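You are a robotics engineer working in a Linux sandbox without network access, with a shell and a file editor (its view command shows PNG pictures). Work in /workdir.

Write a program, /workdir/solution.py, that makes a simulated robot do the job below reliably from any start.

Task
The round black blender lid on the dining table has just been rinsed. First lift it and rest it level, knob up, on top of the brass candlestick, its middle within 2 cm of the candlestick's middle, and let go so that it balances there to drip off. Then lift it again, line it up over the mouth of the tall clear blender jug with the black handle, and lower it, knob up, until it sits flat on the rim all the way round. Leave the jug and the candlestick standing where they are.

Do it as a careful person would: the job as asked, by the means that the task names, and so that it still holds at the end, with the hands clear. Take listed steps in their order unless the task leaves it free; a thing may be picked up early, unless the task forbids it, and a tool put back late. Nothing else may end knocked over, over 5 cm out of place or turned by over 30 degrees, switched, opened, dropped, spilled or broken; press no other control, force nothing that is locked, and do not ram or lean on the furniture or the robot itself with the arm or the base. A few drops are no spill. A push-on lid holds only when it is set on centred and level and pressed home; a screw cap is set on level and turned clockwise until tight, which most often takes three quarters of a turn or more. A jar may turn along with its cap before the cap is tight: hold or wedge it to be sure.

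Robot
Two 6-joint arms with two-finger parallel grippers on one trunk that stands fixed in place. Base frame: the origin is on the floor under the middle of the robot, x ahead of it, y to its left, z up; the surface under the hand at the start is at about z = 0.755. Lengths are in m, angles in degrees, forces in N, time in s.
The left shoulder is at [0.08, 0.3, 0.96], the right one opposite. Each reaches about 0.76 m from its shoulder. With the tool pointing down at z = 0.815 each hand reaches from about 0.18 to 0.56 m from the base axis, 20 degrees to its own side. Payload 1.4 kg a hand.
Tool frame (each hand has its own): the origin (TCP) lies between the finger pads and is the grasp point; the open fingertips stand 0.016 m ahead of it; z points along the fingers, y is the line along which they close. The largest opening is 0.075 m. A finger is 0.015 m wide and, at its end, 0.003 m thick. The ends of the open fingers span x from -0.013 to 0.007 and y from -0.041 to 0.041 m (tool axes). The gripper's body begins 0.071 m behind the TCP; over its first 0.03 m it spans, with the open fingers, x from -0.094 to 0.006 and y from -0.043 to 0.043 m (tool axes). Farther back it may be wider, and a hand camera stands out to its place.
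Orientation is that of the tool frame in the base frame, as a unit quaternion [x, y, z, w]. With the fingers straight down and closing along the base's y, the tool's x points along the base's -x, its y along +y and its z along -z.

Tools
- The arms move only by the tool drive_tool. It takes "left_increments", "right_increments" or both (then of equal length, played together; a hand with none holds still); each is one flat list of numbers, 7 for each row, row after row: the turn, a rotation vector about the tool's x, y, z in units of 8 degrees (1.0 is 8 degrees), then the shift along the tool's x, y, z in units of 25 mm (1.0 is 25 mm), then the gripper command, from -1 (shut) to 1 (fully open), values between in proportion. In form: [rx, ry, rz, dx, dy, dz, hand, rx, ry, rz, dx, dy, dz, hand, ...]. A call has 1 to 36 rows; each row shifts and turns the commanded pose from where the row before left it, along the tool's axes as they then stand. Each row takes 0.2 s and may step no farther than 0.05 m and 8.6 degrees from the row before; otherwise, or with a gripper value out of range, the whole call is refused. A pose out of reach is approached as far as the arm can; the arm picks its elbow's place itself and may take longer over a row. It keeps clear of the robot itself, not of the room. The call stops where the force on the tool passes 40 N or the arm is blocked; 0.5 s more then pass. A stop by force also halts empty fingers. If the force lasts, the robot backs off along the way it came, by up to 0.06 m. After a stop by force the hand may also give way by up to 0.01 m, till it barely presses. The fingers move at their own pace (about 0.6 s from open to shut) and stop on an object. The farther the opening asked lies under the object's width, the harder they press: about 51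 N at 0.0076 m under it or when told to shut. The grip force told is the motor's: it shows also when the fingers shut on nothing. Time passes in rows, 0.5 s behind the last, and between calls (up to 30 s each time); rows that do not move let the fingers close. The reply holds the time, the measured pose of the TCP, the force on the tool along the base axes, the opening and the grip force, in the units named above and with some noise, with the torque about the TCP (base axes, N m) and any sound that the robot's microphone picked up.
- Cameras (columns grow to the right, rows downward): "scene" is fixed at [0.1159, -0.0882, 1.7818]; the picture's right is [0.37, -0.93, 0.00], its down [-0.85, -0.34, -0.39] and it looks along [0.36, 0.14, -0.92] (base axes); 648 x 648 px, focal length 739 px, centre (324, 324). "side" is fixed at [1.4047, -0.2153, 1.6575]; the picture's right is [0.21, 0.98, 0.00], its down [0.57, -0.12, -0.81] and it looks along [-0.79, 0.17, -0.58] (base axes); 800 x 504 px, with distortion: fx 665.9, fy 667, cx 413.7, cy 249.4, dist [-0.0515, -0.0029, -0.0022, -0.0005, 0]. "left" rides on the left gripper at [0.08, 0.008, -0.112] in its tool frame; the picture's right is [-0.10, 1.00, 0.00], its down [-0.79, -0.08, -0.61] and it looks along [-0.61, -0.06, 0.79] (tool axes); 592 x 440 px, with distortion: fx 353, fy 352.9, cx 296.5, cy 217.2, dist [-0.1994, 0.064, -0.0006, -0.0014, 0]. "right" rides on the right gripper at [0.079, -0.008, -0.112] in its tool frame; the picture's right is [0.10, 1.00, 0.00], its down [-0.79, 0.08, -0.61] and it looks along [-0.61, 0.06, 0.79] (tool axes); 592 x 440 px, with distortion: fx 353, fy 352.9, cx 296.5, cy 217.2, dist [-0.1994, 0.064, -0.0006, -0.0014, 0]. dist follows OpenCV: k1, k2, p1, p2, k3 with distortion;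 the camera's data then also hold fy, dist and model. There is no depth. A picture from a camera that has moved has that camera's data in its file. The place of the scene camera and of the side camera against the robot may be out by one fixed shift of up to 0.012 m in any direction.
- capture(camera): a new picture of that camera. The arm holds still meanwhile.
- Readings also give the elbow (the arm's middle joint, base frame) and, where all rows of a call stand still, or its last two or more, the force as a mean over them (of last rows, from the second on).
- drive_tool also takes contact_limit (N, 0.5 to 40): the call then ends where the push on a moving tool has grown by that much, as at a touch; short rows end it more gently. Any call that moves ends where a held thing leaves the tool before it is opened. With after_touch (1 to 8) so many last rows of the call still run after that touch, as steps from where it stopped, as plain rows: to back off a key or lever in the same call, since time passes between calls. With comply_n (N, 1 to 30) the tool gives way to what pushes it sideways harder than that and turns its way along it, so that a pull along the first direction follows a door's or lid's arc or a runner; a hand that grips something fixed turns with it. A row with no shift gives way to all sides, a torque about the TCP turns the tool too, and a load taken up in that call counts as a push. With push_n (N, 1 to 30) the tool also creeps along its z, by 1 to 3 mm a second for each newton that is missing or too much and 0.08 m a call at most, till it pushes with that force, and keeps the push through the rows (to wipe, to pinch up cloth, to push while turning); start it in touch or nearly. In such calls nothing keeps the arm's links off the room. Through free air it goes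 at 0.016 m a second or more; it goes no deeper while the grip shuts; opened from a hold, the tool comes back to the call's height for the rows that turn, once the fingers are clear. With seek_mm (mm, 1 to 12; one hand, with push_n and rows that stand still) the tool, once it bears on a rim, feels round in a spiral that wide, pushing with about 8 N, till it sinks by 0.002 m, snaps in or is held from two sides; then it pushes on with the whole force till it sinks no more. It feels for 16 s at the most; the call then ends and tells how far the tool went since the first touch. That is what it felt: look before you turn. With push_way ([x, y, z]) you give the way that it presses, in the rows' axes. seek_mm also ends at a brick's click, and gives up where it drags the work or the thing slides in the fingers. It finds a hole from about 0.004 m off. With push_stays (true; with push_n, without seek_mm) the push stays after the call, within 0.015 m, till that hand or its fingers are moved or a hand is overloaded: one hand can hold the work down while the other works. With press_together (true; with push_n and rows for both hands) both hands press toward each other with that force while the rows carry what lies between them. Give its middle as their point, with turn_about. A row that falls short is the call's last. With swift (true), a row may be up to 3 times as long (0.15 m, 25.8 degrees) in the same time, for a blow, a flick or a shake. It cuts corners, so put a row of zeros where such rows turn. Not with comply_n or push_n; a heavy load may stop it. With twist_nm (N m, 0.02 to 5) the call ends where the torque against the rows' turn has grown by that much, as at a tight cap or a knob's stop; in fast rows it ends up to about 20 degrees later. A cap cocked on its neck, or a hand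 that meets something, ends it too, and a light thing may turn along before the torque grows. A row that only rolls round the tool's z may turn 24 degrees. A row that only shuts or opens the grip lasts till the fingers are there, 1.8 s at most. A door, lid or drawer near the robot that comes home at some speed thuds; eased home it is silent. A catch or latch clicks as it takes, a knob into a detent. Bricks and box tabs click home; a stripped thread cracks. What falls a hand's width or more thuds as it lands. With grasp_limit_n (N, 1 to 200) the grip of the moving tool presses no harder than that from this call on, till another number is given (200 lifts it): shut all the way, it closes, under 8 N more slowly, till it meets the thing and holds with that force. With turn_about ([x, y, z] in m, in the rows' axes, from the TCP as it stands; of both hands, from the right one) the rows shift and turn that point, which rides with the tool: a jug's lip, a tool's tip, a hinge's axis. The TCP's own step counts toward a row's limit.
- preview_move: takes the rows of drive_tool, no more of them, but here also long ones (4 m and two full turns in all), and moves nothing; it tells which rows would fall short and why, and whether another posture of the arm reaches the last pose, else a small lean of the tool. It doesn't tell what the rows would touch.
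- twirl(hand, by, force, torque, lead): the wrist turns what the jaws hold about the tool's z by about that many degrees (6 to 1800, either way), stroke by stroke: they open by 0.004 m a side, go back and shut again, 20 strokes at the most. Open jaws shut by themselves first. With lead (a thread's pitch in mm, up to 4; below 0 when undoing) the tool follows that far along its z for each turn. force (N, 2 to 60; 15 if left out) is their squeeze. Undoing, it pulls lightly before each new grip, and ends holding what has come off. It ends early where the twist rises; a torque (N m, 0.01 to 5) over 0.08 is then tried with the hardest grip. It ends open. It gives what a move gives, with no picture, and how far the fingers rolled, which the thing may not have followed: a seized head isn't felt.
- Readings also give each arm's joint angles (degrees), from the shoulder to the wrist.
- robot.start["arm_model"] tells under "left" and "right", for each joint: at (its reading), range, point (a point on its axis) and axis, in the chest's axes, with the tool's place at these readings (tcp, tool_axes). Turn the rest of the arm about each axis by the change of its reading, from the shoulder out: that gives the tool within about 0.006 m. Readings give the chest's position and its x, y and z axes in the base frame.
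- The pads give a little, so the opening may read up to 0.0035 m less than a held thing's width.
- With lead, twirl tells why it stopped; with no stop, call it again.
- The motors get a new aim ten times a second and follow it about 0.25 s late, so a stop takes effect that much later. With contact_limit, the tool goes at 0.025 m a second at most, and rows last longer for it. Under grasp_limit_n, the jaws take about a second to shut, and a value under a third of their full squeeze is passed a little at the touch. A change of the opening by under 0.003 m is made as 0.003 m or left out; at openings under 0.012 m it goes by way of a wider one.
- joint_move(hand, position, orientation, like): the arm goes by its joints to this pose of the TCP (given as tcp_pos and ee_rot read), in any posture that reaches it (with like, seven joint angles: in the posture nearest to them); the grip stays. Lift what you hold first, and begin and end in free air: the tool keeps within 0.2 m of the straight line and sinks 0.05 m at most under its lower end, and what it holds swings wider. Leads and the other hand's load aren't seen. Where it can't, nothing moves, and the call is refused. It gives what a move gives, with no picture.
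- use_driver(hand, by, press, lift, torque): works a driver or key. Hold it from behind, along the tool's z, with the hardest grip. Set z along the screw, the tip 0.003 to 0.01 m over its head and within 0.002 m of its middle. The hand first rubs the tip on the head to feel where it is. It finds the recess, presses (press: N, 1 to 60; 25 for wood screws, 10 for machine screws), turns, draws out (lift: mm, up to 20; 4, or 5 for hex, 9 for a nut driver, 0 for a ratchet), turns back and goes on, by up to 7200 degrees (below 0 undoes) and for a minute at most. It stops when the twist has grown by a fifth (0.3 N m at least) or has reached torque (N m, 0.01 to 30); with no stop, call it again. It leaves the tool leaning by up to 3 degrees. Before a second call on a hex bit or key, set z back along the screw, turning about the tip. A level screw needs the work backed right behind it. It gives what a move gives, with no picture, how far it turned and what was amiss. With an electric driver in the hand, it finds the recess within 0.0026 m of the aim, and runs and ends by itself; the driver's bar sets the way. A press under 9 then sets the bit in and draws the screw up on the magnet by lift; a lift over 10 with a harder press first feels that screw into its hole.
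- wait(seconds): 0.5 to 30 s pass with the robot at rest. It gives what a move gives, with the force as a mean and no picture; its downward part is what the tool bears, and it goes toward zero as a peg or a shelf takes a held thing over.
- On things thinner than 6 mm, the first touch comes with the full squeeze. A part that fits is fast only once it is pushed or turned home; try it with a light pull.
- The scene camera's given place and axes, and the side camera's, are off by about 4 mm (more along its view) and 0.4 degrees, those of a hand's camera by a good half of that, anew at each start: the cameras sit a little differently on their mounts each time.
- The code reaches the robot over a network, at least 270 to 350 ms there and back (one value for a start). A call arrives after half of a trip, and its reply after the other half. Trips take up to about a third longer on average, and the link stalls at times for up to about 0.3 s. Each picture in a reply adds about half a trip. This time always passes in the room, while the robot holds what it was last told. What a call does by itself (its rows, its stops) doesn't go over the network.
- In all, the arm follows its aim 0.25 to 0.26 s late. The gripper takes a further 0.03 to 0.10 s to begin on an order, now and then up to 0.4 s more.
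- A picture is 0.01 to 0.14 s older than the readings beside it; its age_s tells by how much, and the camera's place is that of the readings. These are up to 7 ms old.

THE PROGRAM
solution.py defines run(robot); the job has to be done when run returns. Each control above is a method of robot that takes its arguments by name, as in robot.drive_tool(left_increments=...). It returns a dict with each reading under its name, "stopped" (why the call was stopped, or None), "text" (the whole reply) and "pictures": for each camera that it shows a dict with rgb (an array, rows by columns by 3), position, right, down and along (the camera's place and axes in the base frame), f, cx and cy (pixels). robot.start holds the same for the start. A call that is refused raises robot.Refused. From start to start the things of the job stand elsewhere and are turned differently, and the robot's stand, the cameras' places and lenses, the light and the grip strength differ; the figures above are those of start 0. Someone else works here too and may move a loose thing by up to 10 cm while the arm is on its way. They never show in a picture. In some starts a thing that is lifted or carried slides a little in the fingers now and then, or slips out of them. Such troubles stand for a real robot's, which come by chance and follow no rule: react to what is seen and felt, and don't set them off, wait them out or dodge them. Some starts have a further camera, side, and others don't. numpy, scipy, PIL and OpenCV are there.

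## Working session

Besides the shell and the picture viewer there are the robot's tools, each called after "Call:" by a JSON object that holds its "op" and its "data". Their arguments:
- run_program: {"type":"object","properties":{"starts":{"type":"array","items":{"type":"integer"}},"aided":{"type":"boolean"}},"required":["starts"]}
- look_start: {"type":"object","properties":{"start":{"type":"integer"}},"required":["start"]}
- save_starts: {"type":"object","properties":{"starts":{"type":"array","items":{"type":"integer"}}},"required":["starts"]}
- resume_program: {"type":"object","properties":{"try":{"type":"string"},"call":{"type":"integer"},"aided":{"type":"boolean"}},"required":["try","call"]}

Start 0 reads:
time_s: 0.0
left_tcp_pos: [0.3996, 0.3029, 0.8849]
left_ee_rot: [0.0, 1.0, 0.004, 0.005]
left_ft_force: [0.7, 0.7, 0.4]
left_ft_torque: [0.02, 0.0, 0.0]
left_grip_width: 0.075
left_finger_force: 0.0
left_joint angles: [-0.3, 26.7, 0.0, 93.2, 59.5, 90.4, -0.2]
left_elbow: [0.1989, 0.301, 1.196]
right_tcp_pos: [0.3966, -0.2996, 0.8843]
right_ee_rot: [-0.004, 1.0, -0.004, -0.001]
right_ft_force: [-0.9, -0.5, -0.3]
right_ft_torque: [-0.03, -0.03, -0.01]
right_grip_width: 0.075
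right_finger_force: 0.1
right_joint angles: [0.3, 26.9, 0.0, 93.3, 60.0, 90.4, -0.2]
right_elbow: [0.199, -0.2988, 1.1961]
chest position: [0.0, -0.0, 0.9599]
chest axes: [[1.0, 0.0, 0.0], [0.0, 1.0, 0.0], [0.0, 0.0, 1.0]]
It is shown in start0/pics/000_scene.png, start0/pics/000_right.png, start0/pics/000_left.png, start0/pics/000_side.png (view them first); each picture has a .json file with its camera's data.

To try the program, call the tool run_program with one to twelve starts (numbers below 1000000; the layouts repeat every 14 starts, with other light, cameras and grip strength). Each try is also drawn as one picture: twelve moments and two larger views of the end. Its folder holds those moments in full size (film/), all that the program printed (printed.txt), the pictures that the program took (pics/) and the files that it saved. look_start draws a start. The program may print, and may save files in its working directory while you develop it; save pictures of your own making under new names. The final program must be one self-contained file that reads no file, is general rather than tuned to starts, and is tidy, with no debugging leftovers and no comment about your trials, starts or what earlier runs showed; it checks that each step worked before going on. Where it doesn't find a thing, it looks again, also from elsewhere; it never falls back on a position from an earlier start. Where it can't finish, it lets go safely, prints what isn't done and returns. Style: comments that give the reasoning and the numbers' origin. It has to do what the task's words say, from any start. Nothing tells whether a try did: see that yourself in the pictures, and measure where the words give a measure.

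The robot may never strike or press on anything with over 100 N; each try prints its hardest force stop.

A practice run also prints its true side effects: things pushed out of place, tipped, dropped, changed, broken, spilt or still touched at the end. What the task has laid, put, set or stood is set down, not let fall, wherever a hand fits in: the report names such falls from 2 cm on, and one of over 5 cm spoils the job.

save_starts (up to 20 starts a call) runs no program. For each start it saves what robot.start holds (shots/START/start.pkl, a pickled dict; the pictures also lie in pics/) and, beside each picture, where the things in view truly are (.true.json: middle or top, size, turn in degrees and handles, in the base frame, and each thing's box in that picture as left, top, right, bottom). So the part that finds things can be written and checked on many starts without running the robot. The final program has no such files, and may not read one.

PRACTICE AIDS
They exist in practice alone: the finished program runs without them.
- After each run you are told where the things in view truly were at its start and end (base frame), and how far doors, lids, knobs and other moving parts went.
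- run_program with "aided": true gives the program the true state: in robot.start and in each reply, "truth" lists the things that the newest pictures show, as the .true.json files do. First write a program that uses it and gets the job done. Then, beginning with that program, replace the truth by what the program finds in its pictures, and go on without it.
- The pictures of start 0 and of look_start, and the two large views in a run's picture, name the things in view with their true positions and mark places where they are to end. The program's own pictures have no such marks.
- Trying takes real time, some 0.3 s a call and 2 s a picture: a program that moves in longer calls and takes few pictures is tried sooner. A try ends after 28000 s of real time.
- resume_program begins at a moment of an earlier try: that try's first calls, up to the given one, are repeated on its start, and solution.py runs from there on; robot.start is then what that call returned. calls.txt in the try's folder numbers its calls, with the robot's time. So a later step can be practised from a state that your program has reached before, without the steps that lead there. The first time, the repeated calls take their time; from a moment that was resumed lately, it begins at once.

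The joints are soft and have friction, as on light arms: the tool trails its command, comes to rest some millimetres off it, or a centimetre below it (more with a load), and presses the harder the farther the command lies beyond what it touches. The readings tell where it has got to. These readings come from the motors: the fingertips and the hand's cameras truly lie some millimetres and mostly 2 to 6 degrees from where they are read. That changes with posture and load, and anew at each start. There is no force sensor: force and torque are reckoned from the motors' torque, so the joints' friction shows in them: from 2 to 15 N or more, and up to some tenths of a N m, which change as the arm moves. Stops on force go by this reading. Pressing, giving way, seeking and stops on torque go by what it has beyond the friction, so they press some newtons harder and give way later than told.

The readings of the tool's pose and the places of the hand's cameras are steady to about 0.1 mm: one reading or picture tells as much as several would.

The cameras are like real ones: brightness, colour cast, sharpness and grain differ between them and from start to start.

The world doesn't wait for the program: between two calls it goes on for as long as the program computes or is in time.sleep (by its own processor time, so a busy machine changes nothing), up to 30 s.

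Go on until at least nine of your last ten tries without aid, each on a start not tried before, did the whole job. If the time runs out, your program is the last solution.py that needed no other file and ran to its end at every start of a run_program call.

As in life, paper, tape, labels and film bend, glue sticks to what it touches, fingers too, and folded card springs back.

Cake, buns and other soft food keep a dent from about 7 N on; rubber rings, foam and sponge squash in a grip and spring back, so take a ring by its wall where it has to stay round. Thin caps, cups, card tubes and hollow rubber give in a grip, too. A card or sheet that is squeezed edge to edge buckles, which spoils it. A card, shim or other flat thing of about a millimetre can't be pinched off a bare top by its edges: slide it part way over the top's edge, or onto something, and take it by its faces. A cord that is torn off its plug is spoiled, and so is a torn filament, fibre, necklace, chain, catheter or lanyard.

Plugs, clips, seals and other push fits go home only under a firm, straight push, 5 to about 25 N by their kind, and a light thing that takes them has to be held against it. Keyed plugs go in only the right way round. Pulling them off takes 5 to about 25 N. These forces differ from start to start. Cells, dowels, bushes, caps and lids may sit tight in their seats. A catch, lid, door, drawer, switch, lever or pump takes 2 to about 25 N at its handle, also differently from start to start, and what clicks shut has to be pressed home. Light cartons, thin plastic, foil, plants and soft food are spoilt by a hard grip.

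```bash
cd /workdir; ls -laR . | head -50; for f in start0/pics/*.json; do echo $f; cat $f; echo; done; nproc; python3 -c "import sys,cv2,scipy,numpy;print(sys.version,cv2.__version__,scipy.__version__,numpy.__version__)"; pip list 2>/dev/null
```

```text
.:
total 16
drwxr-xr-x  4 agent agent 4096 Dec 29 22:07 .
drwxr-xr-x 22 root  root  4096 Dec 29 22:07 ..
drwxr-xr-x  2 agent agent 4096 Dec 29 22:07 pics
drwxr-xr-x  3 agent agent 4096 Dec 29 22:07 start0

./pics:
total 8
drwxr-xr-x 2 agent agent 4096 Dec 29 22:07 .
drwxr-xr-x 4 agent agent 4096 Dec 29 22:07 ..

./start0:
total 12
drwxr-xr-x 3 agent agent 4096 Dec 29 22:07 .
drwxr-xr-x 4 agent agent 4096 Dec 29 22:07 ..
drwxr-xr-x 2 agent agent 4096 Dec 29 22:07 pics

./start0/pics:
total 1744
drwxr-xr-x 2 agent agent   4096 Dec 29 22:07 .
drwxr-xr-x 3 agent agent   4096 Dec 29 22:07 ..
-rw-r--r-- 1 agent agent    278 Jan  1  1970 000_left.json
-rw-r--r-- 1 agent agent 288266 Jan  1  1970 000_left.png
-rw-r--r-- 1 agent agent    276 Jan  1  1970 000_right.json
-rw-r--r-- 1 agent agent 349610 Jan  1  1970 000_right.png
-rw-r--r-- 1 agent agent    196 Jan  1  1970 000_scene.json
-rw-r--r-- 1 agent agent 587751 Jan  1  1970 000_scene.png
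-rw-r--r-- 1 agent agent    279 Jan  1  1970 000_side.json
-rw-r--r-- 1 agent agent 527848 Jan  1  1970 000_side.png
start0/pics/000_left.json
{"position": [0.3188, 0.3116, 0.9963], "right": [0.0972, 0.9952, 0.0091], "down": [0.7802, -0.0819, 0.6202], "along": [0.6179, -0.0531, -0.7844], "f": 353.0, "cx": 296.5, "cy": 217.2, "fy": 352.9, "dist": [-0.1994, 0.064, -0.0006, -0.0014, 0], "model": "radial", "age_s": 0.031}
start0/pics/000_right.json
{"position": [0.3195, -0.3067, 0.9969], "right": [-0.1059, 0.9944, -0.006], "down": [0.7875, 0.0876, 0.6101], "along": [0.6072, 0.06, -0.7923], "f": 353.0, "cx": 296.5, "cy": 217.2, "fy": 352.9, "dist": [-0.1994, 0.064, -0.0006, -0.0014, 0], "model": "radial", "age_s": 0.023}
start0/pics/000_scene.json
{"position": [0.1159, -0.0882, 1.7818], "right": [0.3692, -0.9293, 0.0], "down": [-0.8549, -0.3397, -0.392], "along": [0.3643, 0.1447, -0.92], "f": 738.7, "cx": 324.0, "cy": 324.0, "age_s": 0.043}
start0/pics/000_side.json
{"position": [1.4047, -0.2153, 1.6575], "right": [0.2128, 0.9771, 0.0], "down": [0.5708, -0.1243, -0.8117], "along": [-0.7931, 0.1727, -0.5841], "f": 665.9, "cx": 413.7, "cy": 249.4, "fy": 667.0, "dist": [-0.0515, -0.0029, -0.0022, -0.0005, 0], "model": "radial", "age_s": 0.055}
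2
3.13.15 (main, Aug  5 2026, 12:25:43) [GCC 15.3.0] 4.12.0 1.16.1 2.3.5
```

View /workdir/start0/pics/000_scene.png

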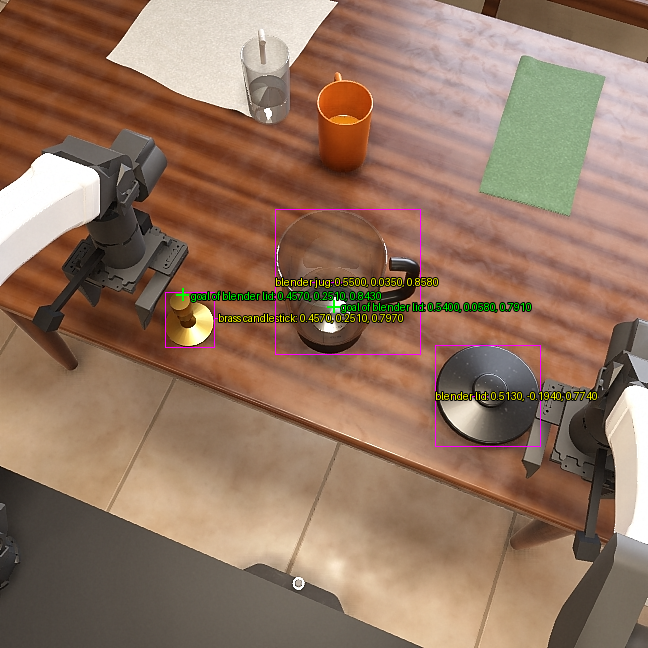

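View /workdir/start0/pics/000_side.png

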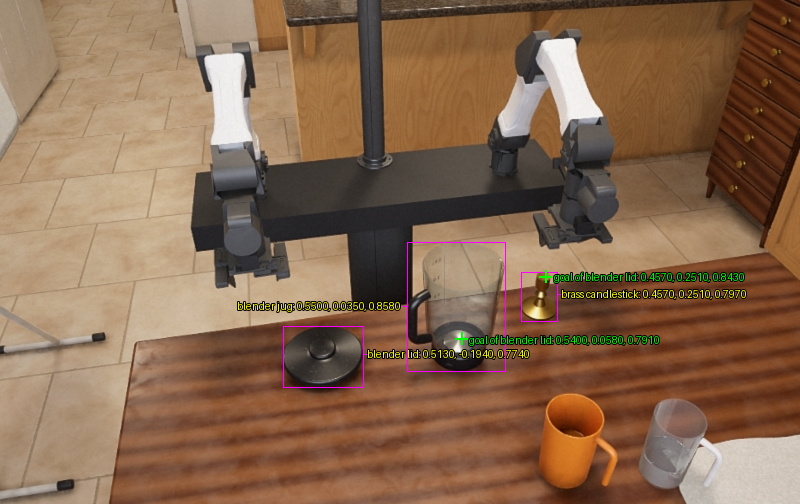

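View /workdir/start0/pics/000_left.png

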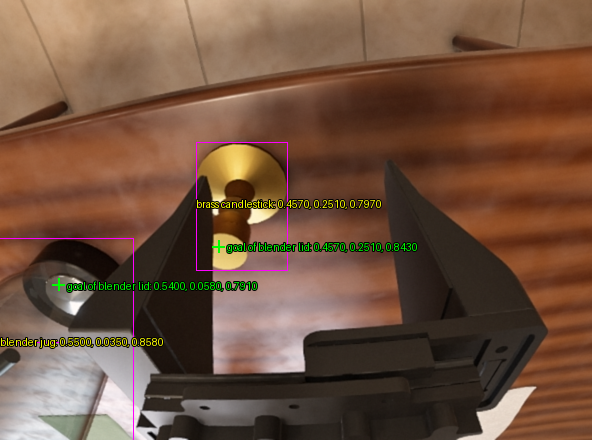

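View /workdir/start0/pics/000_right.png

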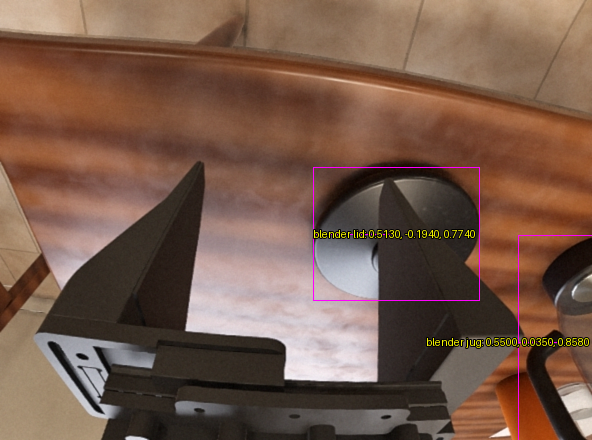

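Call:
{"op": "save_starts", "data": {"starts": [0,1,2,3,4,5,6,7,8,9,10,11,12,13,14,15,16,17,18,19]}}

```text
shots/0: start.pkl, pics/000_scene.true.json, pics/000_right.true.json, pics/000_left.true.json, pics/000_side.true.json
shots/1: start.pkl, pics/000_scene.true.json, pics/000_right.true.json, pics/000_left.true.json, pics/000_side.true.json
shots/2: start.pkl, pics/000_scene.true.json, pics/000_right.true.json, pics/000_left.true.json, pics/000_side.true.json
shots/3: start.pkl, pics/000_scene.true.json, pics/000_right.true.json, pics/000_left.true.json, pics/000_side.true.json
shots/4: start.pkl, pics/000_scene.true.json, pics/000_right.true.json, pics/000_left.true.json, pics/000_side.true.json
shots/5: start.pkl, pics/000_scene.true.json, pics/000_right.true.json, pics/000_left.true.json, pics/000_side.true.json
shots/6: start.pkl, pics/000_scene.true.json, pics/000_right.true.json, pics/000_left.true.json, pics/000_side.true.json
shots/7: start.pkl, pics/000_scene.true.json, pics/000_right.true.json, pics/000_left.true.json, pics/000_side.true.json
shots/8: start.pkl, pics/000_scene.true.json, pics/000_right.true.json, pics/000_left.true.json, pics/000_side.true.json
shots/9: start.pkl, pics/000_scene.true.json, pics/000_right.true.json, pics/000_left.true.json, pics/000_side.true.json
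shots/10: start.pkl, pics/000_scene.true.json, pics/000_right.true.json, pics/000_left.true.json, pics/000_side.true.json
shots/11: start.pkl, pics/000_scene.true.json, pics/000_right.true.json, pics/000_left.true.json, pics/000_side.true.json
shots/12: start.pkl, pics/000_scene.true.json, pics/000_right.true.json, pics/000_left.true.json, pics/000_side.true.json
shots/13: start.pkl, pics/000_scene.true.json, pics/000_right.true.json, pics/000_left.true.json, pics/000_side.true.json
shots/14: start.pkl, pics/000_scene.true.json, pics/000_right.true.json, pics/000_left.true.json, pics/000_side.true.json
shots/15: start.pkl, pics/000_scene.true.json, pics/000_right.true.json, pics/000_left.true.json, pics/000_side.true.json
shots/16: start.pkl, pics/000_scene.true.json, pics/000_right.true.json, pics/000_left.true.json, pics/000_side.true.json
shots/17: start.pkl, pics/000_scene.true.json, pics/000_right.true.json, pics/000_left.true.json, pics/000_side.true.json
shots/18: start.pkl, pics/000_scene.true.json, pics/000_right.true.json, pics/000_left.true.json, pics/000_side.true.json
shots/19: start.pkl, pics/000_scene.true.json, pics/000_right.true.json, pics/000_left.true.json, pics/000_side.true.json
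```

```bash
cd /workdir; ls shots/0/pics; cat shots/0/pics/000_scene.true.json; echo; python3 -c "
import pickle
d=pickle.load(open('shots/0/start.pkl','rb'))
for k,v in d.items():
    if k=='pictures':
        for c,p in v.items(): print(c,{a:(b.shape if hasattr(b,'shape') else b) for a,b in p.items()})
    else: print(k,repr(v))
"
```

```text
000_left.json
000_left.png
000_left.true.json
000_right.json
000_right.png
000_right.true.json
000_scene.json
000_scene.png
000_scene.true.json
000_side.json
000_side.png
000_side.true.json
{"time_s": 0.0, "things": [{"name": "blender lid", "centre": [0.513, -0.194, 0.774], "size": [0.148, 0.144, 0.039], "yaw": 35.0, "tilt": 0, "foot_top_z": [0.755, 0.794], "handles": [[0.513, -0.194, 0.788]], "box": [435, 345, 540, 446]}, {"name": "brass candlestick", "centre": [0.457, 0.251, 0.797], "size": [0.072, 0.072, 0.085], "yaw": -169.0, "tilt": 0, "foot_top_z": [0.755, 0.84], "box": [165, 292, 214, 347]}, {"name": "blender jug", "centre": [0.55, 0.035, 0.858], "size": [0.19, 0.136, 0.205], "yaw": -66.0, "tilt": 0, "foot_top_z": [0.755, 0.96], "handles": [[0.584, -0.041, 0.882]], "box": [275, 209, 420, 354]}]}
stopped None
text 'time_s: 0.0\nleft_tcp_pos: [0.3996, 0.3029, 0.8849]\nleft_ee_rot: [0.0, 1.0, 0.004, 0.005]\nleft_ft_force: [0.7, 0.7, 0.4]\nleft_ft_torque: [0.02, 0.0, 0.0]\nleft_grip_width: 0.075\nleft_finger_force: 0.0\nleft_joint angles: [-0.3, 26.7, 0.0, 93.2, 59.5, 90.4, -0.2]\nleft_elbow: [0.1989, 0.301, 1.196]\nright_tcp_pos: [0.3966, -0.2996, 0.8843]\nright_ee_rot: [-0.004, 1.0, -0.004, -0.001]\nright_ft_force: [-0.9, -0.5, -0.3]\nright_ft_torque: [-0.03, -0.03, -0.01]\nright_grip_width: 0.075\nright_finger_force: 0.1\nright_joint angles: [0.3, 26.9, 0.0, 93.3, 60.0, 90.4, -0.2]\nright_elbow: [0.199, -0.2988, 1.1961]\nchest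 position: [0.0, -0.0, 0.9599]\nchest axes: [[1.0, 0.0, 0.0], [0.0, 1.0, 0.0], [0.0, 0.0, 1.0]]'
time_s 0.0
left_tcp_pos [0.3996, 0.3029, 0.8849]
left_ee_rot [0.0, 1.0, 0.004, 0.005]
left_ft_force [0.7, 0.7, 0.4]
left_ft_torque [0.02, 0.0, 0.0]
left_grip_width 0.075
left_finger_force 0.0
left_joint angles [-0.3, 26.7, 0.0, 93.2, 59.5, 90.4, -0.2]
left_elbow [0.1989, 0.301, 1.196]
right_tcp_pos [0.3966, -0.2996, 0.8843]
right_ee_rot [-0.004, 1.0, -0.004, -0.001]
right_ft_force [-0.9, -0.5, -0.3]
right_ft_torque [-0.03, -0.03, -0.01]
right_grip_width 0.075
right_finger_force 0.1
right_joint angles [0.3, 26.9, 0.0, 93.3, 60.0, 90.4, -0.2]
right_elbow [0.199, -0.2988, 1.1961]
chest position [0.0, -0.0, 0.9599]
chest axes [[1.0, 0.0, 0.0], [0.0, 1.0, 0.0], [0.0, 0.0, 1.0]]
scene {'position': (3,), 'right': (3,), 'down': (3,), 'along': (3,), 'f': 738.7, 'cx': 324.0, 'cy': 324.0, 'age_s': 0.043, 'rgb': (648, 648, 3)}
right {'position': (3,), 'right': (3,), 'down': (3,), 'along': (3,), 'f': 353.0, 'cx': 296.5, 'cy': 217.2, 'fy': 352.9, 'dist': (5,), 'model': 'radial', 'age_s': 0.023, 'rgb': (440, 592, 3)}
left {'position': (3,), 'right': (3,), 'down': (3,), 'along': (3,), 'f': 353.0, 'cx': 296.5, 'cy': 217.2, 'fy': 352.9, 'dist': (5,), 'model': 'radial', 'age_s': 0.031, 'rgb': (440, 592, 3)}
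side {'position': (3,), 'right': (3,), 'down': (3,), 'along': (3,), 'f': 665.9, 'cx': 413.7, 'cy': 249.4, 'fy': 667.0, 'dist': (5,), 'model': 'radial', 'age_s': 0.055, 'rgb': (504, 800, 3)}
arm_model {'left': {'at': [-0.26, 26.7, 0.0, 93.18, 59.49, 90.41, -0.22], 'range': [[-148.0, 173.0], [-88.0, 118.0], [0.0, 0.0], [2.0, 175.0], [-88.0, 88.0], [2.0, 178.0], [-118.0, 118.0]], 'point': [[0.06, 0.3, -0.0409], [0.08, 0.3001, 0.0], [0.08, 0.3001, 0.0], [0.1986, 0.3006, 0.2358], [0.441, 0.3017, 0.1658], [0.4813, 0.3019, 0.0922], [0.4422, 0.302, 0.0565]], 'axis': [[0.0, 0.0, -1.0], [-0.0045, 1.0, 0.0], [0.0, 0.0, 0.0], [-0.0045, 1.0, 0.0], [-0.0045, 1.0, 0.0], [0.9999, 0.0045, 0.011], [-0.011, -0.0072, 0.9999]], 'slides': [False, False, False, False, False, False, False], 'tcp': [0.3996, 0.3029, -0.075], 'tool_axes': [[-0.9999, -0.0007, -0.011], [-0.0008, 1.0, 0.0072], [0.011, 0.0072, -0.9999]]}, 'right': {'at': [0.3, 26.85, 0.0, 93.29, 59.95, 90.39, -0.22], 'range': [[-148.0, 173.0], [-88.0, 118.0], [0.0, 0.0], [2.0, 175.0], [-88.0, 88.0], [2.0, 178.0], [-118.0, 118.0]], 'point': [[0.06, -0.3, -0.0409], [0.08, -0.2999, 0.0], [0.08, -0.2999, 0.0], [0.1992, -0.2993, 0.2355], [0.4412, -0.298, 0.1644], [0.4806, -0.2978, 0.0903], [0.441, -0.2983, 0.0551]], 'axis': [[0.0, 0.0, 1.0], [-0.0052, 1.0, 0.0], [0.0, 0.0, 0.0], [-0.0052, 1.0, 0.0], [-0.0052, 1.0, 0.0], [-1.0, -0.0052, 0.0018], [-0.0017, -0.0069, -1.0]], 'slides': [False, False, False, False, False, False, False], 'tcp': [0.3968, -0.2996, -0.0758], 'tool_axes': [[-1.0, -0.009, 0.0018], [-0.009, 0.9999, -0.0069], [-0.0017, -0.0069, -1.0]]}}
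```

```bash
cd /workdir; python3 -c "
import pickle,json,numpy as np,cv2
ims=[]
for s in range(20):
    d=pickle.load(open(f'shots/{s}/start.pkl','rb'))
    t=json.load(open(f'shots/{s}/pics/000_scene.true.json'))
    print(s,list(d['pictures']),d['left_tcp_pos'],d['right_tcp_pos'],d['chest position'])
    p=d['pictures']['scene']; print('   cam',p['position'],p['along'],p['f'],p['rgb'].shape, 'dist' in p)
    for o in t['things']: print('   ',o['name'],o['centre'],o['size'],o['yaw'],o['foot_top_z'],o.get('handles'))
    ims.append(cv2.resize(p['rgb'],(486,486),interpolation=cv2.INTER_AREA))
for k in range(2):
  sub=ims[k*12:(k+1)*12]
  while len(sub)%4: sub.append(ims[0]*0)
  cv2.imwrite(f'm{k}.png',np.vstack([np.hstack(sub[i:i+4]) for i in range(0,len(sub),4)])[...,::-1])
"
```

```text
0 ['scene', 'right', 'left', 'side'] [0.3996, 0.3029, 0.8849] [0.3966, -0.2996, 0.8843] [0.0, -0.0, 0.9599]
   cam [ 0.1159 -0.0882  1.7818] [ 0.3643  0.1447 -0.92  ] 738.7 (648, 648, 3) False
    blender lid [0.513, -0.194, 0.774] [0.148, 0.144, 0.039] 35.0 [0.755, 0.794] [[0.513, -0.194, 0.788]]
    brass candlestick [0.457, 0.251, 0.797] [0.072, 0.072, 0.085] -169.0 [0.755, 0.84] None
    blender jug [0.55, 0.035, 0.858] [0.19, 0.136, 0.205] -66.0 [0.755, 0.96] [[0.584, -0.041, 0.882]]
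1 ['scene', 'right', 'left', 'side'] [0.3946, 0.2999, 0.889] [0.3973, -0.3009, 0.8844] [0.0, 0.0, 0.9599]
   cam [0.2577 0.0694 1.797 ] [ 0.0663 -0.0514 -0.9965] 749.5 (648, 648, 3) False
    blender lid [0.459, -0.171, 0.774] [0.148, 0.144, 0.039] 3.0 [0.755, 0.794] [[0.459, -0.171, 0.788]]
    brass candlestick [0.379, 0.234, 0.797] [0.072, 0.072, 0.085] -87.0 [0.755, 0.84] None
    blender jug [0.514, 0.156, 0.858] [0.19, 0.136, 0.205] 86.0 [0.755, 0.96] [[0.52, 0.239, 0.882]]
    juice jug [0.797, 0.16, 0.82] [0.123, 0.08, 0.13] 30.0 [0.755, 0.885] [[0.844, 0.187, 0.83]]
2 ['scene', 'right', 'left', 'side'] [0.3974, 0.2994, 0.8858] [0.3976, -0.3004, 0.8847] [0.0, -0.0001, 0.9599]
   cam [ 0.2759 -0.1644  1.7574] [ 0.1749  0.2554 -0.9509] 688.6 (648, 648, 3) False
    blender lid [0.592, -0.093, 0.774] [0.148, 0.144, 0.039] 82.0 [0.755, 0.794] [[0.592, -0.093, 0.788]]
    brass candlestick [0.419, 0.141, 0.797] [0.072, 0.072, 0.085] 63.0 [0.755, 0.84] None
    blender jug [0.608, 0.132, 0.858] [0.19, 0.136, 0.205] 132.0 [0.755, 0.96] [[0.552, 0.193, 0.882]]
3 ['scene', 'right', 'left', 'side'] [0.3976, 0.3018, 0.8853] [0.3963, -0.3027, 0.8846] [0.0, 0.0001, 0.9601]
   cam [0.2958 0.07   1.7849] [ 0.1565 -0.1405 -0.9776] 755.3 (648, 648, 3) False
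    blender lid [0.467, -0.222, 0.774] [0.148, 0.144, 0.039] -90.0 [0.755, 0.794] [[0.467, -0.222, 0.788]]
    brass candlestick [0.433, 0.054, 0.797] [0.072, 0.072, 0.085] 163.0 [0.755, 0.84] None
    blender jug [0.685, 0.022, 0.858] [0.19, 0.136, 0.205] 93.0 [0.755, 0.96] [[0.68, 0.105, 0.882]]
4 ['scene', 'right', 'left', 'side'] [0.3944, 0.3008, 0.8896] [0.3967, -0.2988, 0.8847] [-0.0, -0.0, 0.96]
   cam [ 0.1936 -0.0628  2.0883] [ 0.2215  0.0649 -0.973 ] 890.2 (648, 648, 3) False
    blender lid [0.442, -0.171, 0.774] [0.148, 0.144, 0.039] -95.0 [0.755, 0.794] [[0.442, -0.171, 0.788]]
    brass candlestick [0.443, 0.198, 0.797] [0.072, 0.072, 0.085] 118.0 [0.755, 0.84] None
    blender jug [0.652, 0.066, 0.858] [0.19, 0.136, 0.205] 88.0 [0.755, 0.96] [[0.655, 0.149, 0.882]]
5 ['scene', 'right', 'left', 'side'] [0.3969, 0.302, 0.8849] [0.3974, -0.2997, 0.8845] [-0.0001, 0.0, 0.9599]
   cam [ 0.212  -0.01    2.1364] [ 0.2176  0.0122 -0.976 ] 890.2 (648, 648, 3) False
    blender lid [0.481, -0.209, 0.774] [0.148, 0.144, 0.039] -156.0 [0.755, 0.794] [[0.481, -0.209, 0.788]]
    brass candlestick [0.459, 0.068, 0.797] [0.072, 0.072, 0.085] -148.0 [0.755, 0.84] None
    blender jug [0.649, 0.016, 0.858] [0.19, 0.136, 0.205] -51.0 [0.755, 0.96] [[0.7, -0.048, 0.882]]
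6 ['scene', 'right', 'left', 'side'] [0.3991, 0.3033, 0.8852] [0.3942, -0.3031, 0.8844] [0.0002, 0.0001, 0.96]
   cam [0.2085 0.123  1.807 ] [ 0.2301 -0.1354 -0.9637] 810.2 (648, 648, 3) False
    blender lid [0.553, -0.204, 0.774] [0.148, 0.144, 0.039] 74.0 [0.755, 0.794] [[0.553, -0.204, 0.788]]
    brass candlestick [0.432, 0.133, 0.797] [0.072, 0.072, 0.085] -113.0 [0.755, 0.84] None
    blender jug [0.606, -0.002, 0.858] [0.19, 0.136, 0.205] -8.0 [0.755, 0.96] [[0.688, -0.013, 0.882]]
7 ['scene', 'right', 'left', 'side'] [0.3969, 0.3002, 0.8863] [0.3981, -0.3004, 0.8849] [-0.0, -0.0001, 0.9599]
   cam [0.3403 0.0046 1.8177] [ 0.1001  0.0105 -0.9949] 770.2 (648, 648, 3) False
    blender lid [0.606, -0.109, 0.774] [0.148, 0.144, 0.039] -164.0 [0.755, 0.794] [[0.606, -0.109, 0.788]]
    brass candlestick [0.415, -0.003, 0.797] [0.072, 0.072, 0.085] 150.0 [0.755, 0.84] None
    blender jug [0.611, 0.198, 0.858] [0.19, 0.136, 0.205] 41.0 [0.755, 0.96] [[0.673, 0.253, 0.882]]
8 ['scene', 'right', 'left', 'side'] [0.3984, 0.3022, 0.885] [0.3962, -0.3023, 0.8841] [0.0, -0.0, 0.9599]
   cam [0.2501 0.1705 1.8206] [ 0.1913 -0.1922 -0.9625] 841.5 (648, 648, 3) False
    blender lid [0.526, -0.226, 0.774] [0.148, 0.144, 0.039] -102.0 [0.755, 0.794] [[0.526, -0.226, 0.788]]
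    brass candlestick [0.393, 0.086, 0.797] [0.072, 0.072, 0.085] 155.0 [0.755, 0.84] None
    blender jug [0.598, 0.084, 0.858] [0.19, 0.136, 0.205] 173.0 [0.755, 0.96] [[0.516, 0.094, 0.882]]
    sparkling water jug [0.837, 0.21, 0.82] [0.115, 0.072, 0.13] 30.0 [0.755, 0.886] [[0.881, 0.235, 0.831]]
9 ['scene', 'right', 'left', 'side'] [0.3967, 0.3024, 0.8845] [0.3985, -0.3009, 0.8843] [0.0, 0.0, 0.9601]
   cam [ 0.5235 -0.2629  1.7738] [-0.0711  0.3216 -0.9442] 686.6 (648, 648, 3) False
    blender lid [0.497, -0.187, 0.774] [0.148, 0.144, 0.039] 107.0 [0.755, 0.794] [[0.497, -0.187, 0.788]]
    brass candlestick [0.459, 0.153, 0.797] [0.072, 0.072, 0.085] 97.0 [0.755, 0.84] None
    blender jug [0.66, 0.26, 0.858] [0.19, 0.136, 0.205] 80.0 [0.755, 0.96] [[0.675, 0.341, 0.882]]
10 ['scene', 'right', 'left', 'side'] [0.3943, 0.2991, 0.8878] [0.3969, -0.3008, 0.884] [0.0, -0.0002, 0.9601]
   cam [0.3689 0.1144 1.757 ] [ 0.1443 -0.0332 -0.989 ] 581.4 (648, 648, 3) False
    blender lid [0.583, -0.1, 0.774] [0.148, 0.144, 0.039] -1.0 [0.755, 0.794] [[0.583, -0.1, 0.788]]
    brass candlestick [0.485, 0.213, 0.797] [0.072, 0.072, 0.085] 96.0 [0.755, 0.84] None
    blender jug [0.667, 0.153, 0.858] [0.19, 0.136, 0.205] 98.0 [0.755, 0.96] [[0.655, 0.235, 0.882]]
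11 ['scene', 'right', 'left', 'side'] [0.3029, 0.298, 0.8887] [0.397, -0.3006, 0.8854] [0.0001, -0.0001, 0.96]
   cam [ 0.3795 -0.2376  1.7931] [ 0.0053  0.3394 -0.9406] 714.3 (648, 648, 3) False
    blender lid [0.506, -0.148, 0.774] [0.148, 0.144, 0.039] -119.0 [0.755, 0.794] [[0.506, -0.148, 0.788]]
    brass candlestick [0.368, 0.206, 0.797] [0.072, 0.072, 0.085] 58.0 [0.755, 0.84] None
    blender jug [0.566, 0.236, 0.858] [0.19, 0.136, 0.205] 25.0 [0.755, 0.96] [[0.641, 0.271, 0.882]]
12 ['scene', 'right', 'left', 'side'] [0.3981, 0.3005, 0.8862] [0.3973, -0.2976, 0.8842] [0.0001, 0.0, 0.96]
   cam [0.7676 0.1366 1.7579] [-0.3104 -0.1708 -0.9351] 890.2 (648, 648, 3) False
    blender lid [0.617, -0.105, 0.774] [0.148, 0.144, 0.039] 31.0 [0.755, 0.794] [[0.617, -0.105, 0.788]]
    brass candlestick [0.438, 0.113, 0.797] [0.072, 0.072, 0.085] -52.0 [0.755, 0.84] None
    blender jug [0.632, 0.152, 0.858] [0.19, 0.136, 0.205] 167.0 [0.755, 0.96] [[0.551, 0.171, 0.882]]
13 ['scene', 'right', 'left', 'side'] [0.3984, 0.2996, 0.8853] [0.3963, -0.3012, 0.8844] [0.0001, 0.0001, 0.9599]
   cam [ 0.1587 -0.0462  1.7445] [ 0.3944  0.0633 -0.9168] 744.5 (648, 648, 3) False
    blender lid [0.573, -0.15, 0.774] [0.148, 0.144, 0.039] 86.0 [0.755, 0.794] [[0.573, -0.15, 0.788]]
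    brass candlestick [0.419, 0.21, 0.797] [0.072, 0.072, 0.085] 16.0 [0.755, 0.84] None
    blender jug [0.63, 0.2, 0.858] [0.19, 0.136, 0.205] 29.0 [0.755, 0.96] [[0.703, 0.24, 0.882]]
14 ['scene', 'right', 'left', 'side'] [0.3994, 0.3008, 0.8847] [0.3965, -0.3016, 0.8842] [0.0001, -0.0001, 0.9599]
   cam [ 0.2449 -0.1553  1.8104] [ 0.1745  0.194  -0.9654] 725.3 (648, 648, 3) False
    blender lid [0.513, -0.194, 0.774] [0.148, 0.144, 0.039] 35.0 [0.755, 0.794] [[0.513, -0.194, 0.788]]
    brass candlestick [0.457, 0.251, 0.797] [0.072, 0.072, 0.085] -169.0 [0.755, 0.84] None
    blender jug [0.55, 0.035, 0.858] [0.19, 0.136, 0.205] -66.0 [0.755, 0.96] [[0.584, -0.041, 0.882]]
15 ['scene', 'right', 'left', 'side'] [0.3942, 0.3003, 0.8887] [0.3977, -0.2997, 0.8854] [0.0001, 0.0001, 0.96]
   cam [0.1296 0.0056 1.774 ] [ 0.3009 -0.0032 -0.9536] 808.0 (648, 648, 3) False
    blender lid [0.459, -0.171, 0.774] [0.148, 0.144, 0.039] 3.0 [0.755, 0.794] [[0.459, -0.171, 0.788]]
    brass candlestick [0.379, 0.234, 0.797] [0.072, 0.072, 0.085] -87.0 [0.755, 0.84] None
    blender jug [0.514, 0.156, 0.858] [0.19, 0.136, 0.205] 86.0 [0.755, 0.96] [[0.52, 0.239, 0.882]]
    juice jug [0.797, 0.16, 0.82] [0.123, 0.08, 0.13] 30.0 [0.755, 0.885] [[0.844, 0.187, 0.83]]
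    sparkling water jug [0.837, 0.31, 0.82] [0.115, 0.072, 0.13] 30.0 [0.755, 0.886] [[0.881, 0.335, 0.831]]
16 ['scene', 'right', 'left', 'side'] [0.3977, 0.3012, 0.8859] [0.3973, -0.3025, 0.8846] [0.0001, 0.0, 0.9601]
   cam [ 0.1701 -0.0969  1.7375] [ 0.4025  0.1439 -0.9041] 756.7 (648, 648, 3) False
    blender lid [0.592, -0.093, 0.774] [0.148, 0.144, 0.039] 82.0 [0.755, 0.794] [[0.592, -0.093, 0.788]]
    brass candlestick [0.419, 0.141, 0.797] [0.072, 0.072, 0.085] 63.0 [0.755, 0.84] None
    blender jug [0.608, 0.132, 0.858] [0.19, 0.136, 0.205] 132.0 [0.755, 0.96] [[0.552, 0.193, 0.882]]
17 ['scene', 'right', 'left', 'side'] [0.3976, 0.2978, 0.8859] [0.3967, -0.3008, 0.8844] [-0.0, 0.0, 0.9598]
   cam [0.3286 0.2876 1.7383] [ 0.1561 -0.3955 -0.9051] 738.6 (648, 648, 3) False
    blender lid [0.467, -0.222, 0.774] [0.148, 0.144, 0.039] -90.0 [0.755, 0.794] [[0.467, -0.222, 0.788]]
    brass candlestick [0.433, 0.054, 0.797] [0.072, 0.072, 0.085] 163.0 [0.755, 0.84] None
    blender jug [0.685, 0.022, 0.858] [0.19, 0.136, 0.205] 93.0 [0.755, 0.96] [[0.68, 0.105, 0.882]]
18 ['scene', 'right', 'left', 'side'] [0.394, 0.3006, 0.8897] [0.3963, -0.3019, 0.8841] [-0.0, -0.0, 0.9601]
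   cam [0.5716 0.1417 1.7484] [-0.2364 -0.1433 -0.961 ] 767.3 (648, 648, 3) False
    blender lid [0.442, -0.171, 0.774] [0.148, 0.144, 0.039] -95.0 [0.755, 0.794] [[0.442, -0.171, 0.788]]
    brass candlestick [0.443, 0.198, 0.797] [0.072, 0.072, 0.085] 118.0 [0.755, 0.84] None
    blender jug [0.652, 0.066, 0.858] [0.19, 0.136, 0.205] 88.0 [0.755, 0.96] [[0.655, 0.149, 0.882]]
19 ['scene', 'right', 'left', 'side'] [0.397, 0.3029, 0.885] [0.397, -0.3018, 0.8843] [0.0, -0.0002, 0.9599]
   cam [0.6424 0.1831 1.7828] [-0.2408 -0.2865 -0.9273] 785.8 (648, 648, 3) False
    blender lid [0.481, -0.209, 0.774] [0.148, 0.144, 0.039] -156.0 [0.755, 0.794] [[0.481, -0.209, 0.788]]
    brass candlestick [0.459, 0.068, 0.797] [0.072, 0.072, 0.085] -148.0 [0.755, 0.84] None
    blender jug [0.649, 0.016, 0.858] [0.19, 0.136, 0.205] -51.0 [0.755, 0.96] [[0.7, -0.048, 0.882]]
```

View /workdir/m0.png

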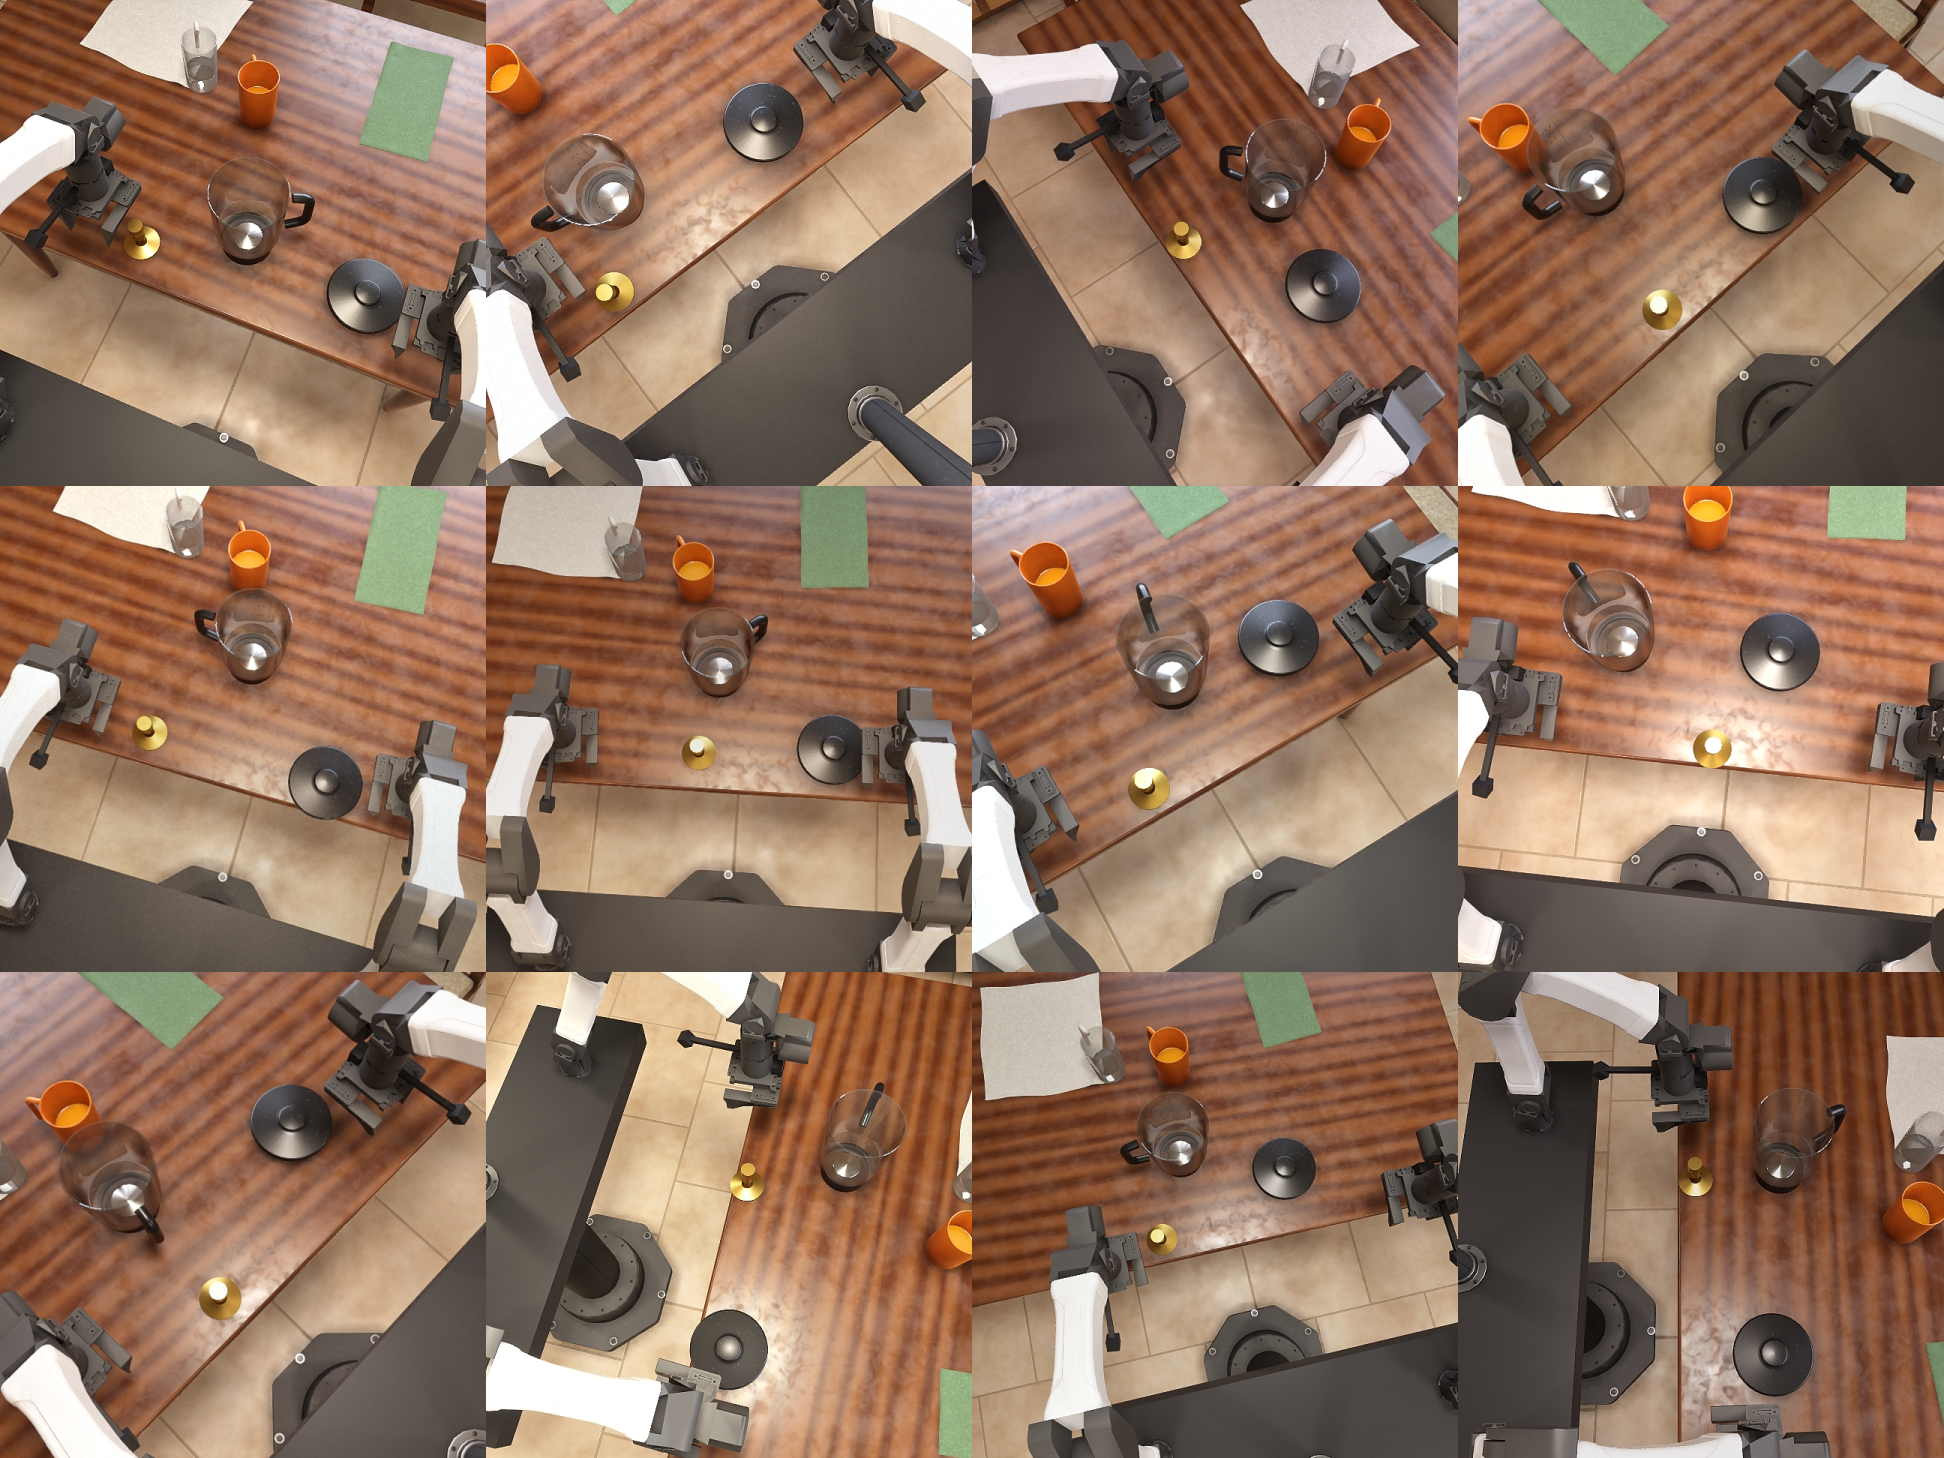

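View /workdir/m1.png

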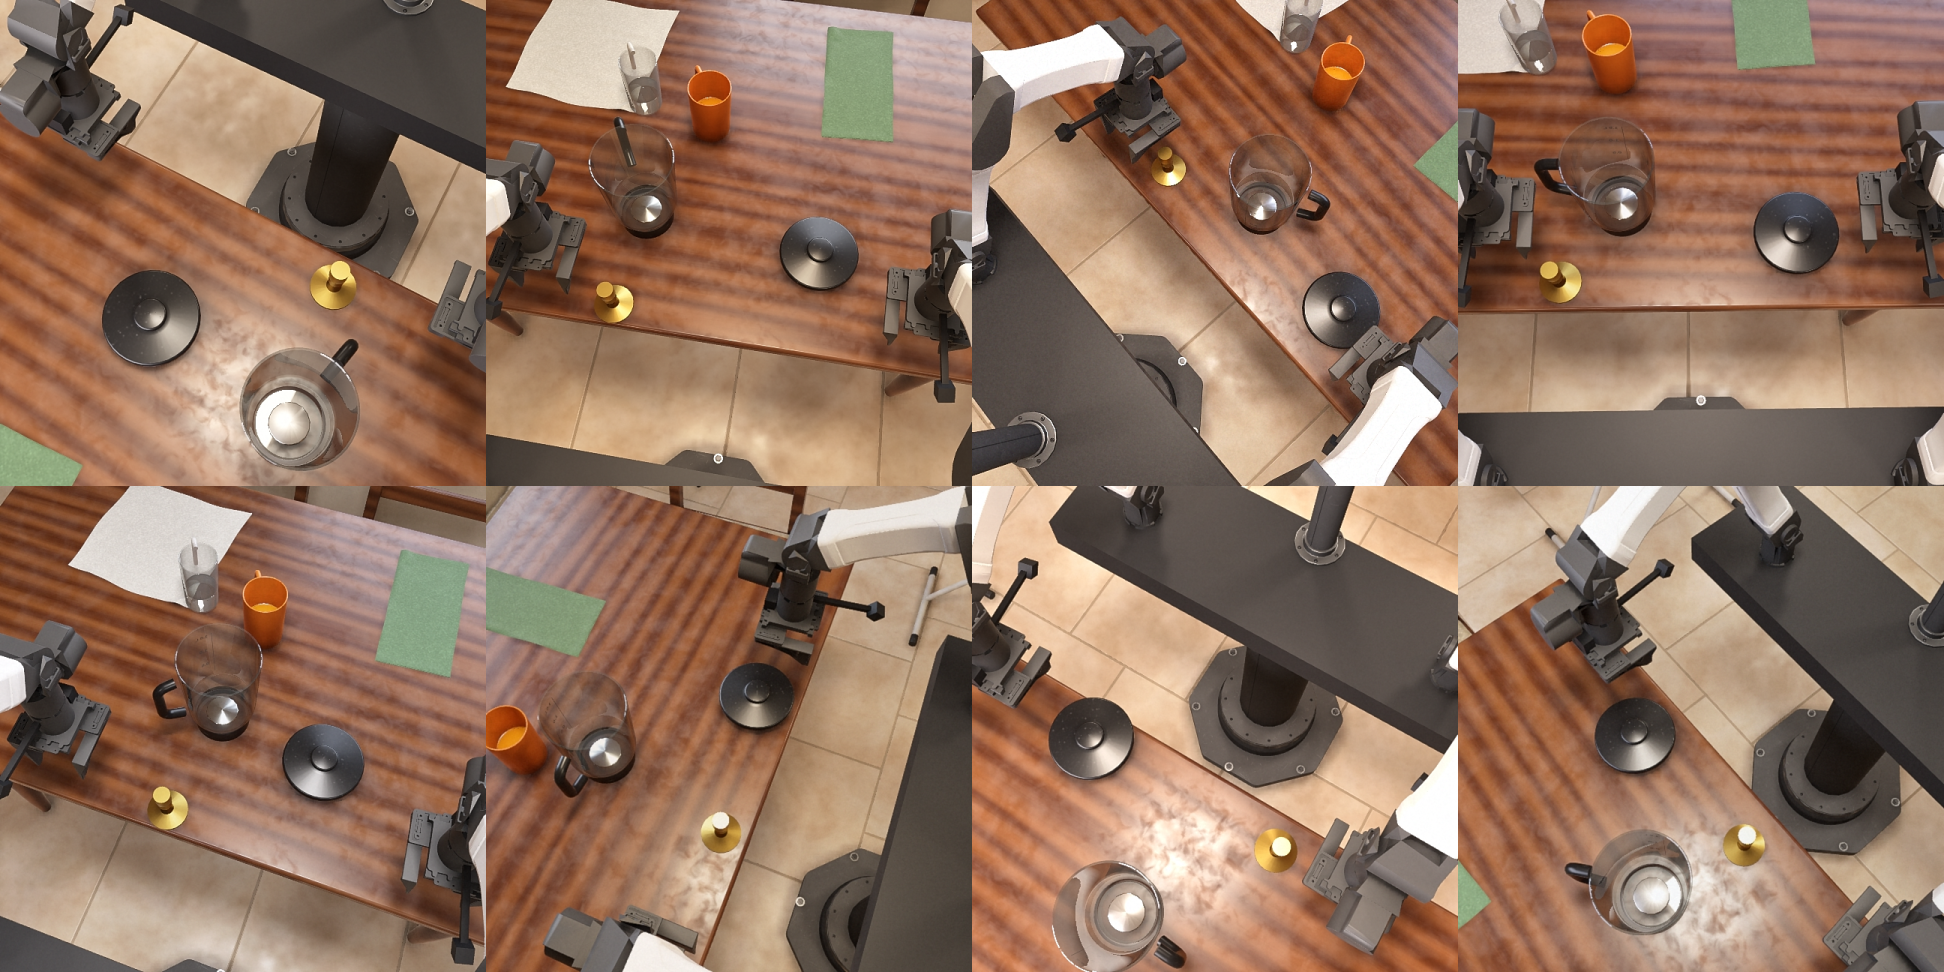

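```bash
cd /workdir; cat > common.py <<'E'
import pickle,json,numpy as np,cv2
def load(s):
    d=pickle.load(open(f'/workdir/shots/{s}/start.pkl','rb'))
    T={}
    for c in d['pictures']:
        for o in json.load(open(f'/workdir/shots/{s}/pics/000_{c}.true.json'))['things']:
            T.setdefault(o['name'],dict(o)).setdefault('boxes',{})[c]=o.get('box')
    return d,T
def grid(ims,n):
    h=max(i.shape[0] for i in ims); w=max(i.shape[1] for i in ims)
    ims=[np.pad(i,((0,h-i.shape[0]),(0,w-i.shape[1]),(0,0))) for i in ims]
    while len(ims)%n: ims.append(ims[0]*0)
    return np.vstack([np.hstack(ims[i:i+n]) for i in range(0,len(ims),n)])
def save(n,im): cv2.imwrite('/workdir/'+n,np.ascontiguousarray(im[...,::-1]))
def crop(im,box,size=400,pad=8):
    l,t,r,b=box; c=np.array([(l+r)/2,(t+b)/2]); h=max(r-l,b-t)/2+pad
    s=size/(2*h); M=np.array([[s,0,size/2-s*c[0]],[0,s,size/2-s*c[1]]])
    return cv2.warpAffine(im,M,(size,size),flags=cv2.INTER_CUBIC)
E
python3 -c "
from common import *
ims=[];side=[]
for s in range(12):
    d,T=load(s); p=d['pictures']['side']
    print(s,p['position'],p['along'],p['f'])
    side.append(cv2.resize(p['rgb'],None,fx=.6,fy=.6,interpolation=cv2.INTER_AREA))
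    if s<4:
      for n in ['blender lid','brass candlestick','blender jug']:
        for c in ['side','scene']:
            ims.append(crop(d['pictures'][c]['rgb'],T[n]['boxes'][c],320))
save('m0.png',grid(ims,6)); save('m1.png',grid(side,4))
"
```

```text
0 [ 1.4047 -0.2153  1.6575] [-0.7931  0.1727 -0.5841] 665.9
1 [0.8418 0.0733 1.6422] [-0.5753 -0.0891 -0.8131] 665.9
2 [ 1.0897 -0.6414  1.6939] [-0.5388  0.5284 -0.6561] 665.9
3 [ 1.073  -0.3772  1.3818] [-0.7546  0.3867 -0.5301] 647.3
4 [ 0.9737 -0.0652  1.5695] [-0.64    0.0784 -0.7644] 622.3
5 [0.8452 0.2987 1.671 ] [-0.457  -0.4137 -0.7874] 665.9
6 [ 0.8714 -0.8363  1.7472] [-0.3045  0.6523 -0.6941] 665.9
7 [ 0.8564 -0.7671  1.7821] [-0.321   0.6369 -0.7009] 665.9
8 [ 1.2127 -0.4158  1.8126] [-0.6201  0.3057 -0.7225] 665.9
9 [ 1.1409 -0.1121  1.4749] [-0.7691  0.2034 -0.6059] 651.1
10 [ 0.5428 -0.4852  1.603 ] [-0.0488  0.6317 -0.7737] 582.3
11 [ 0.8849 -0.4269  1.5116] [-0.5247  0.5008 -0.6884] 501.7
```

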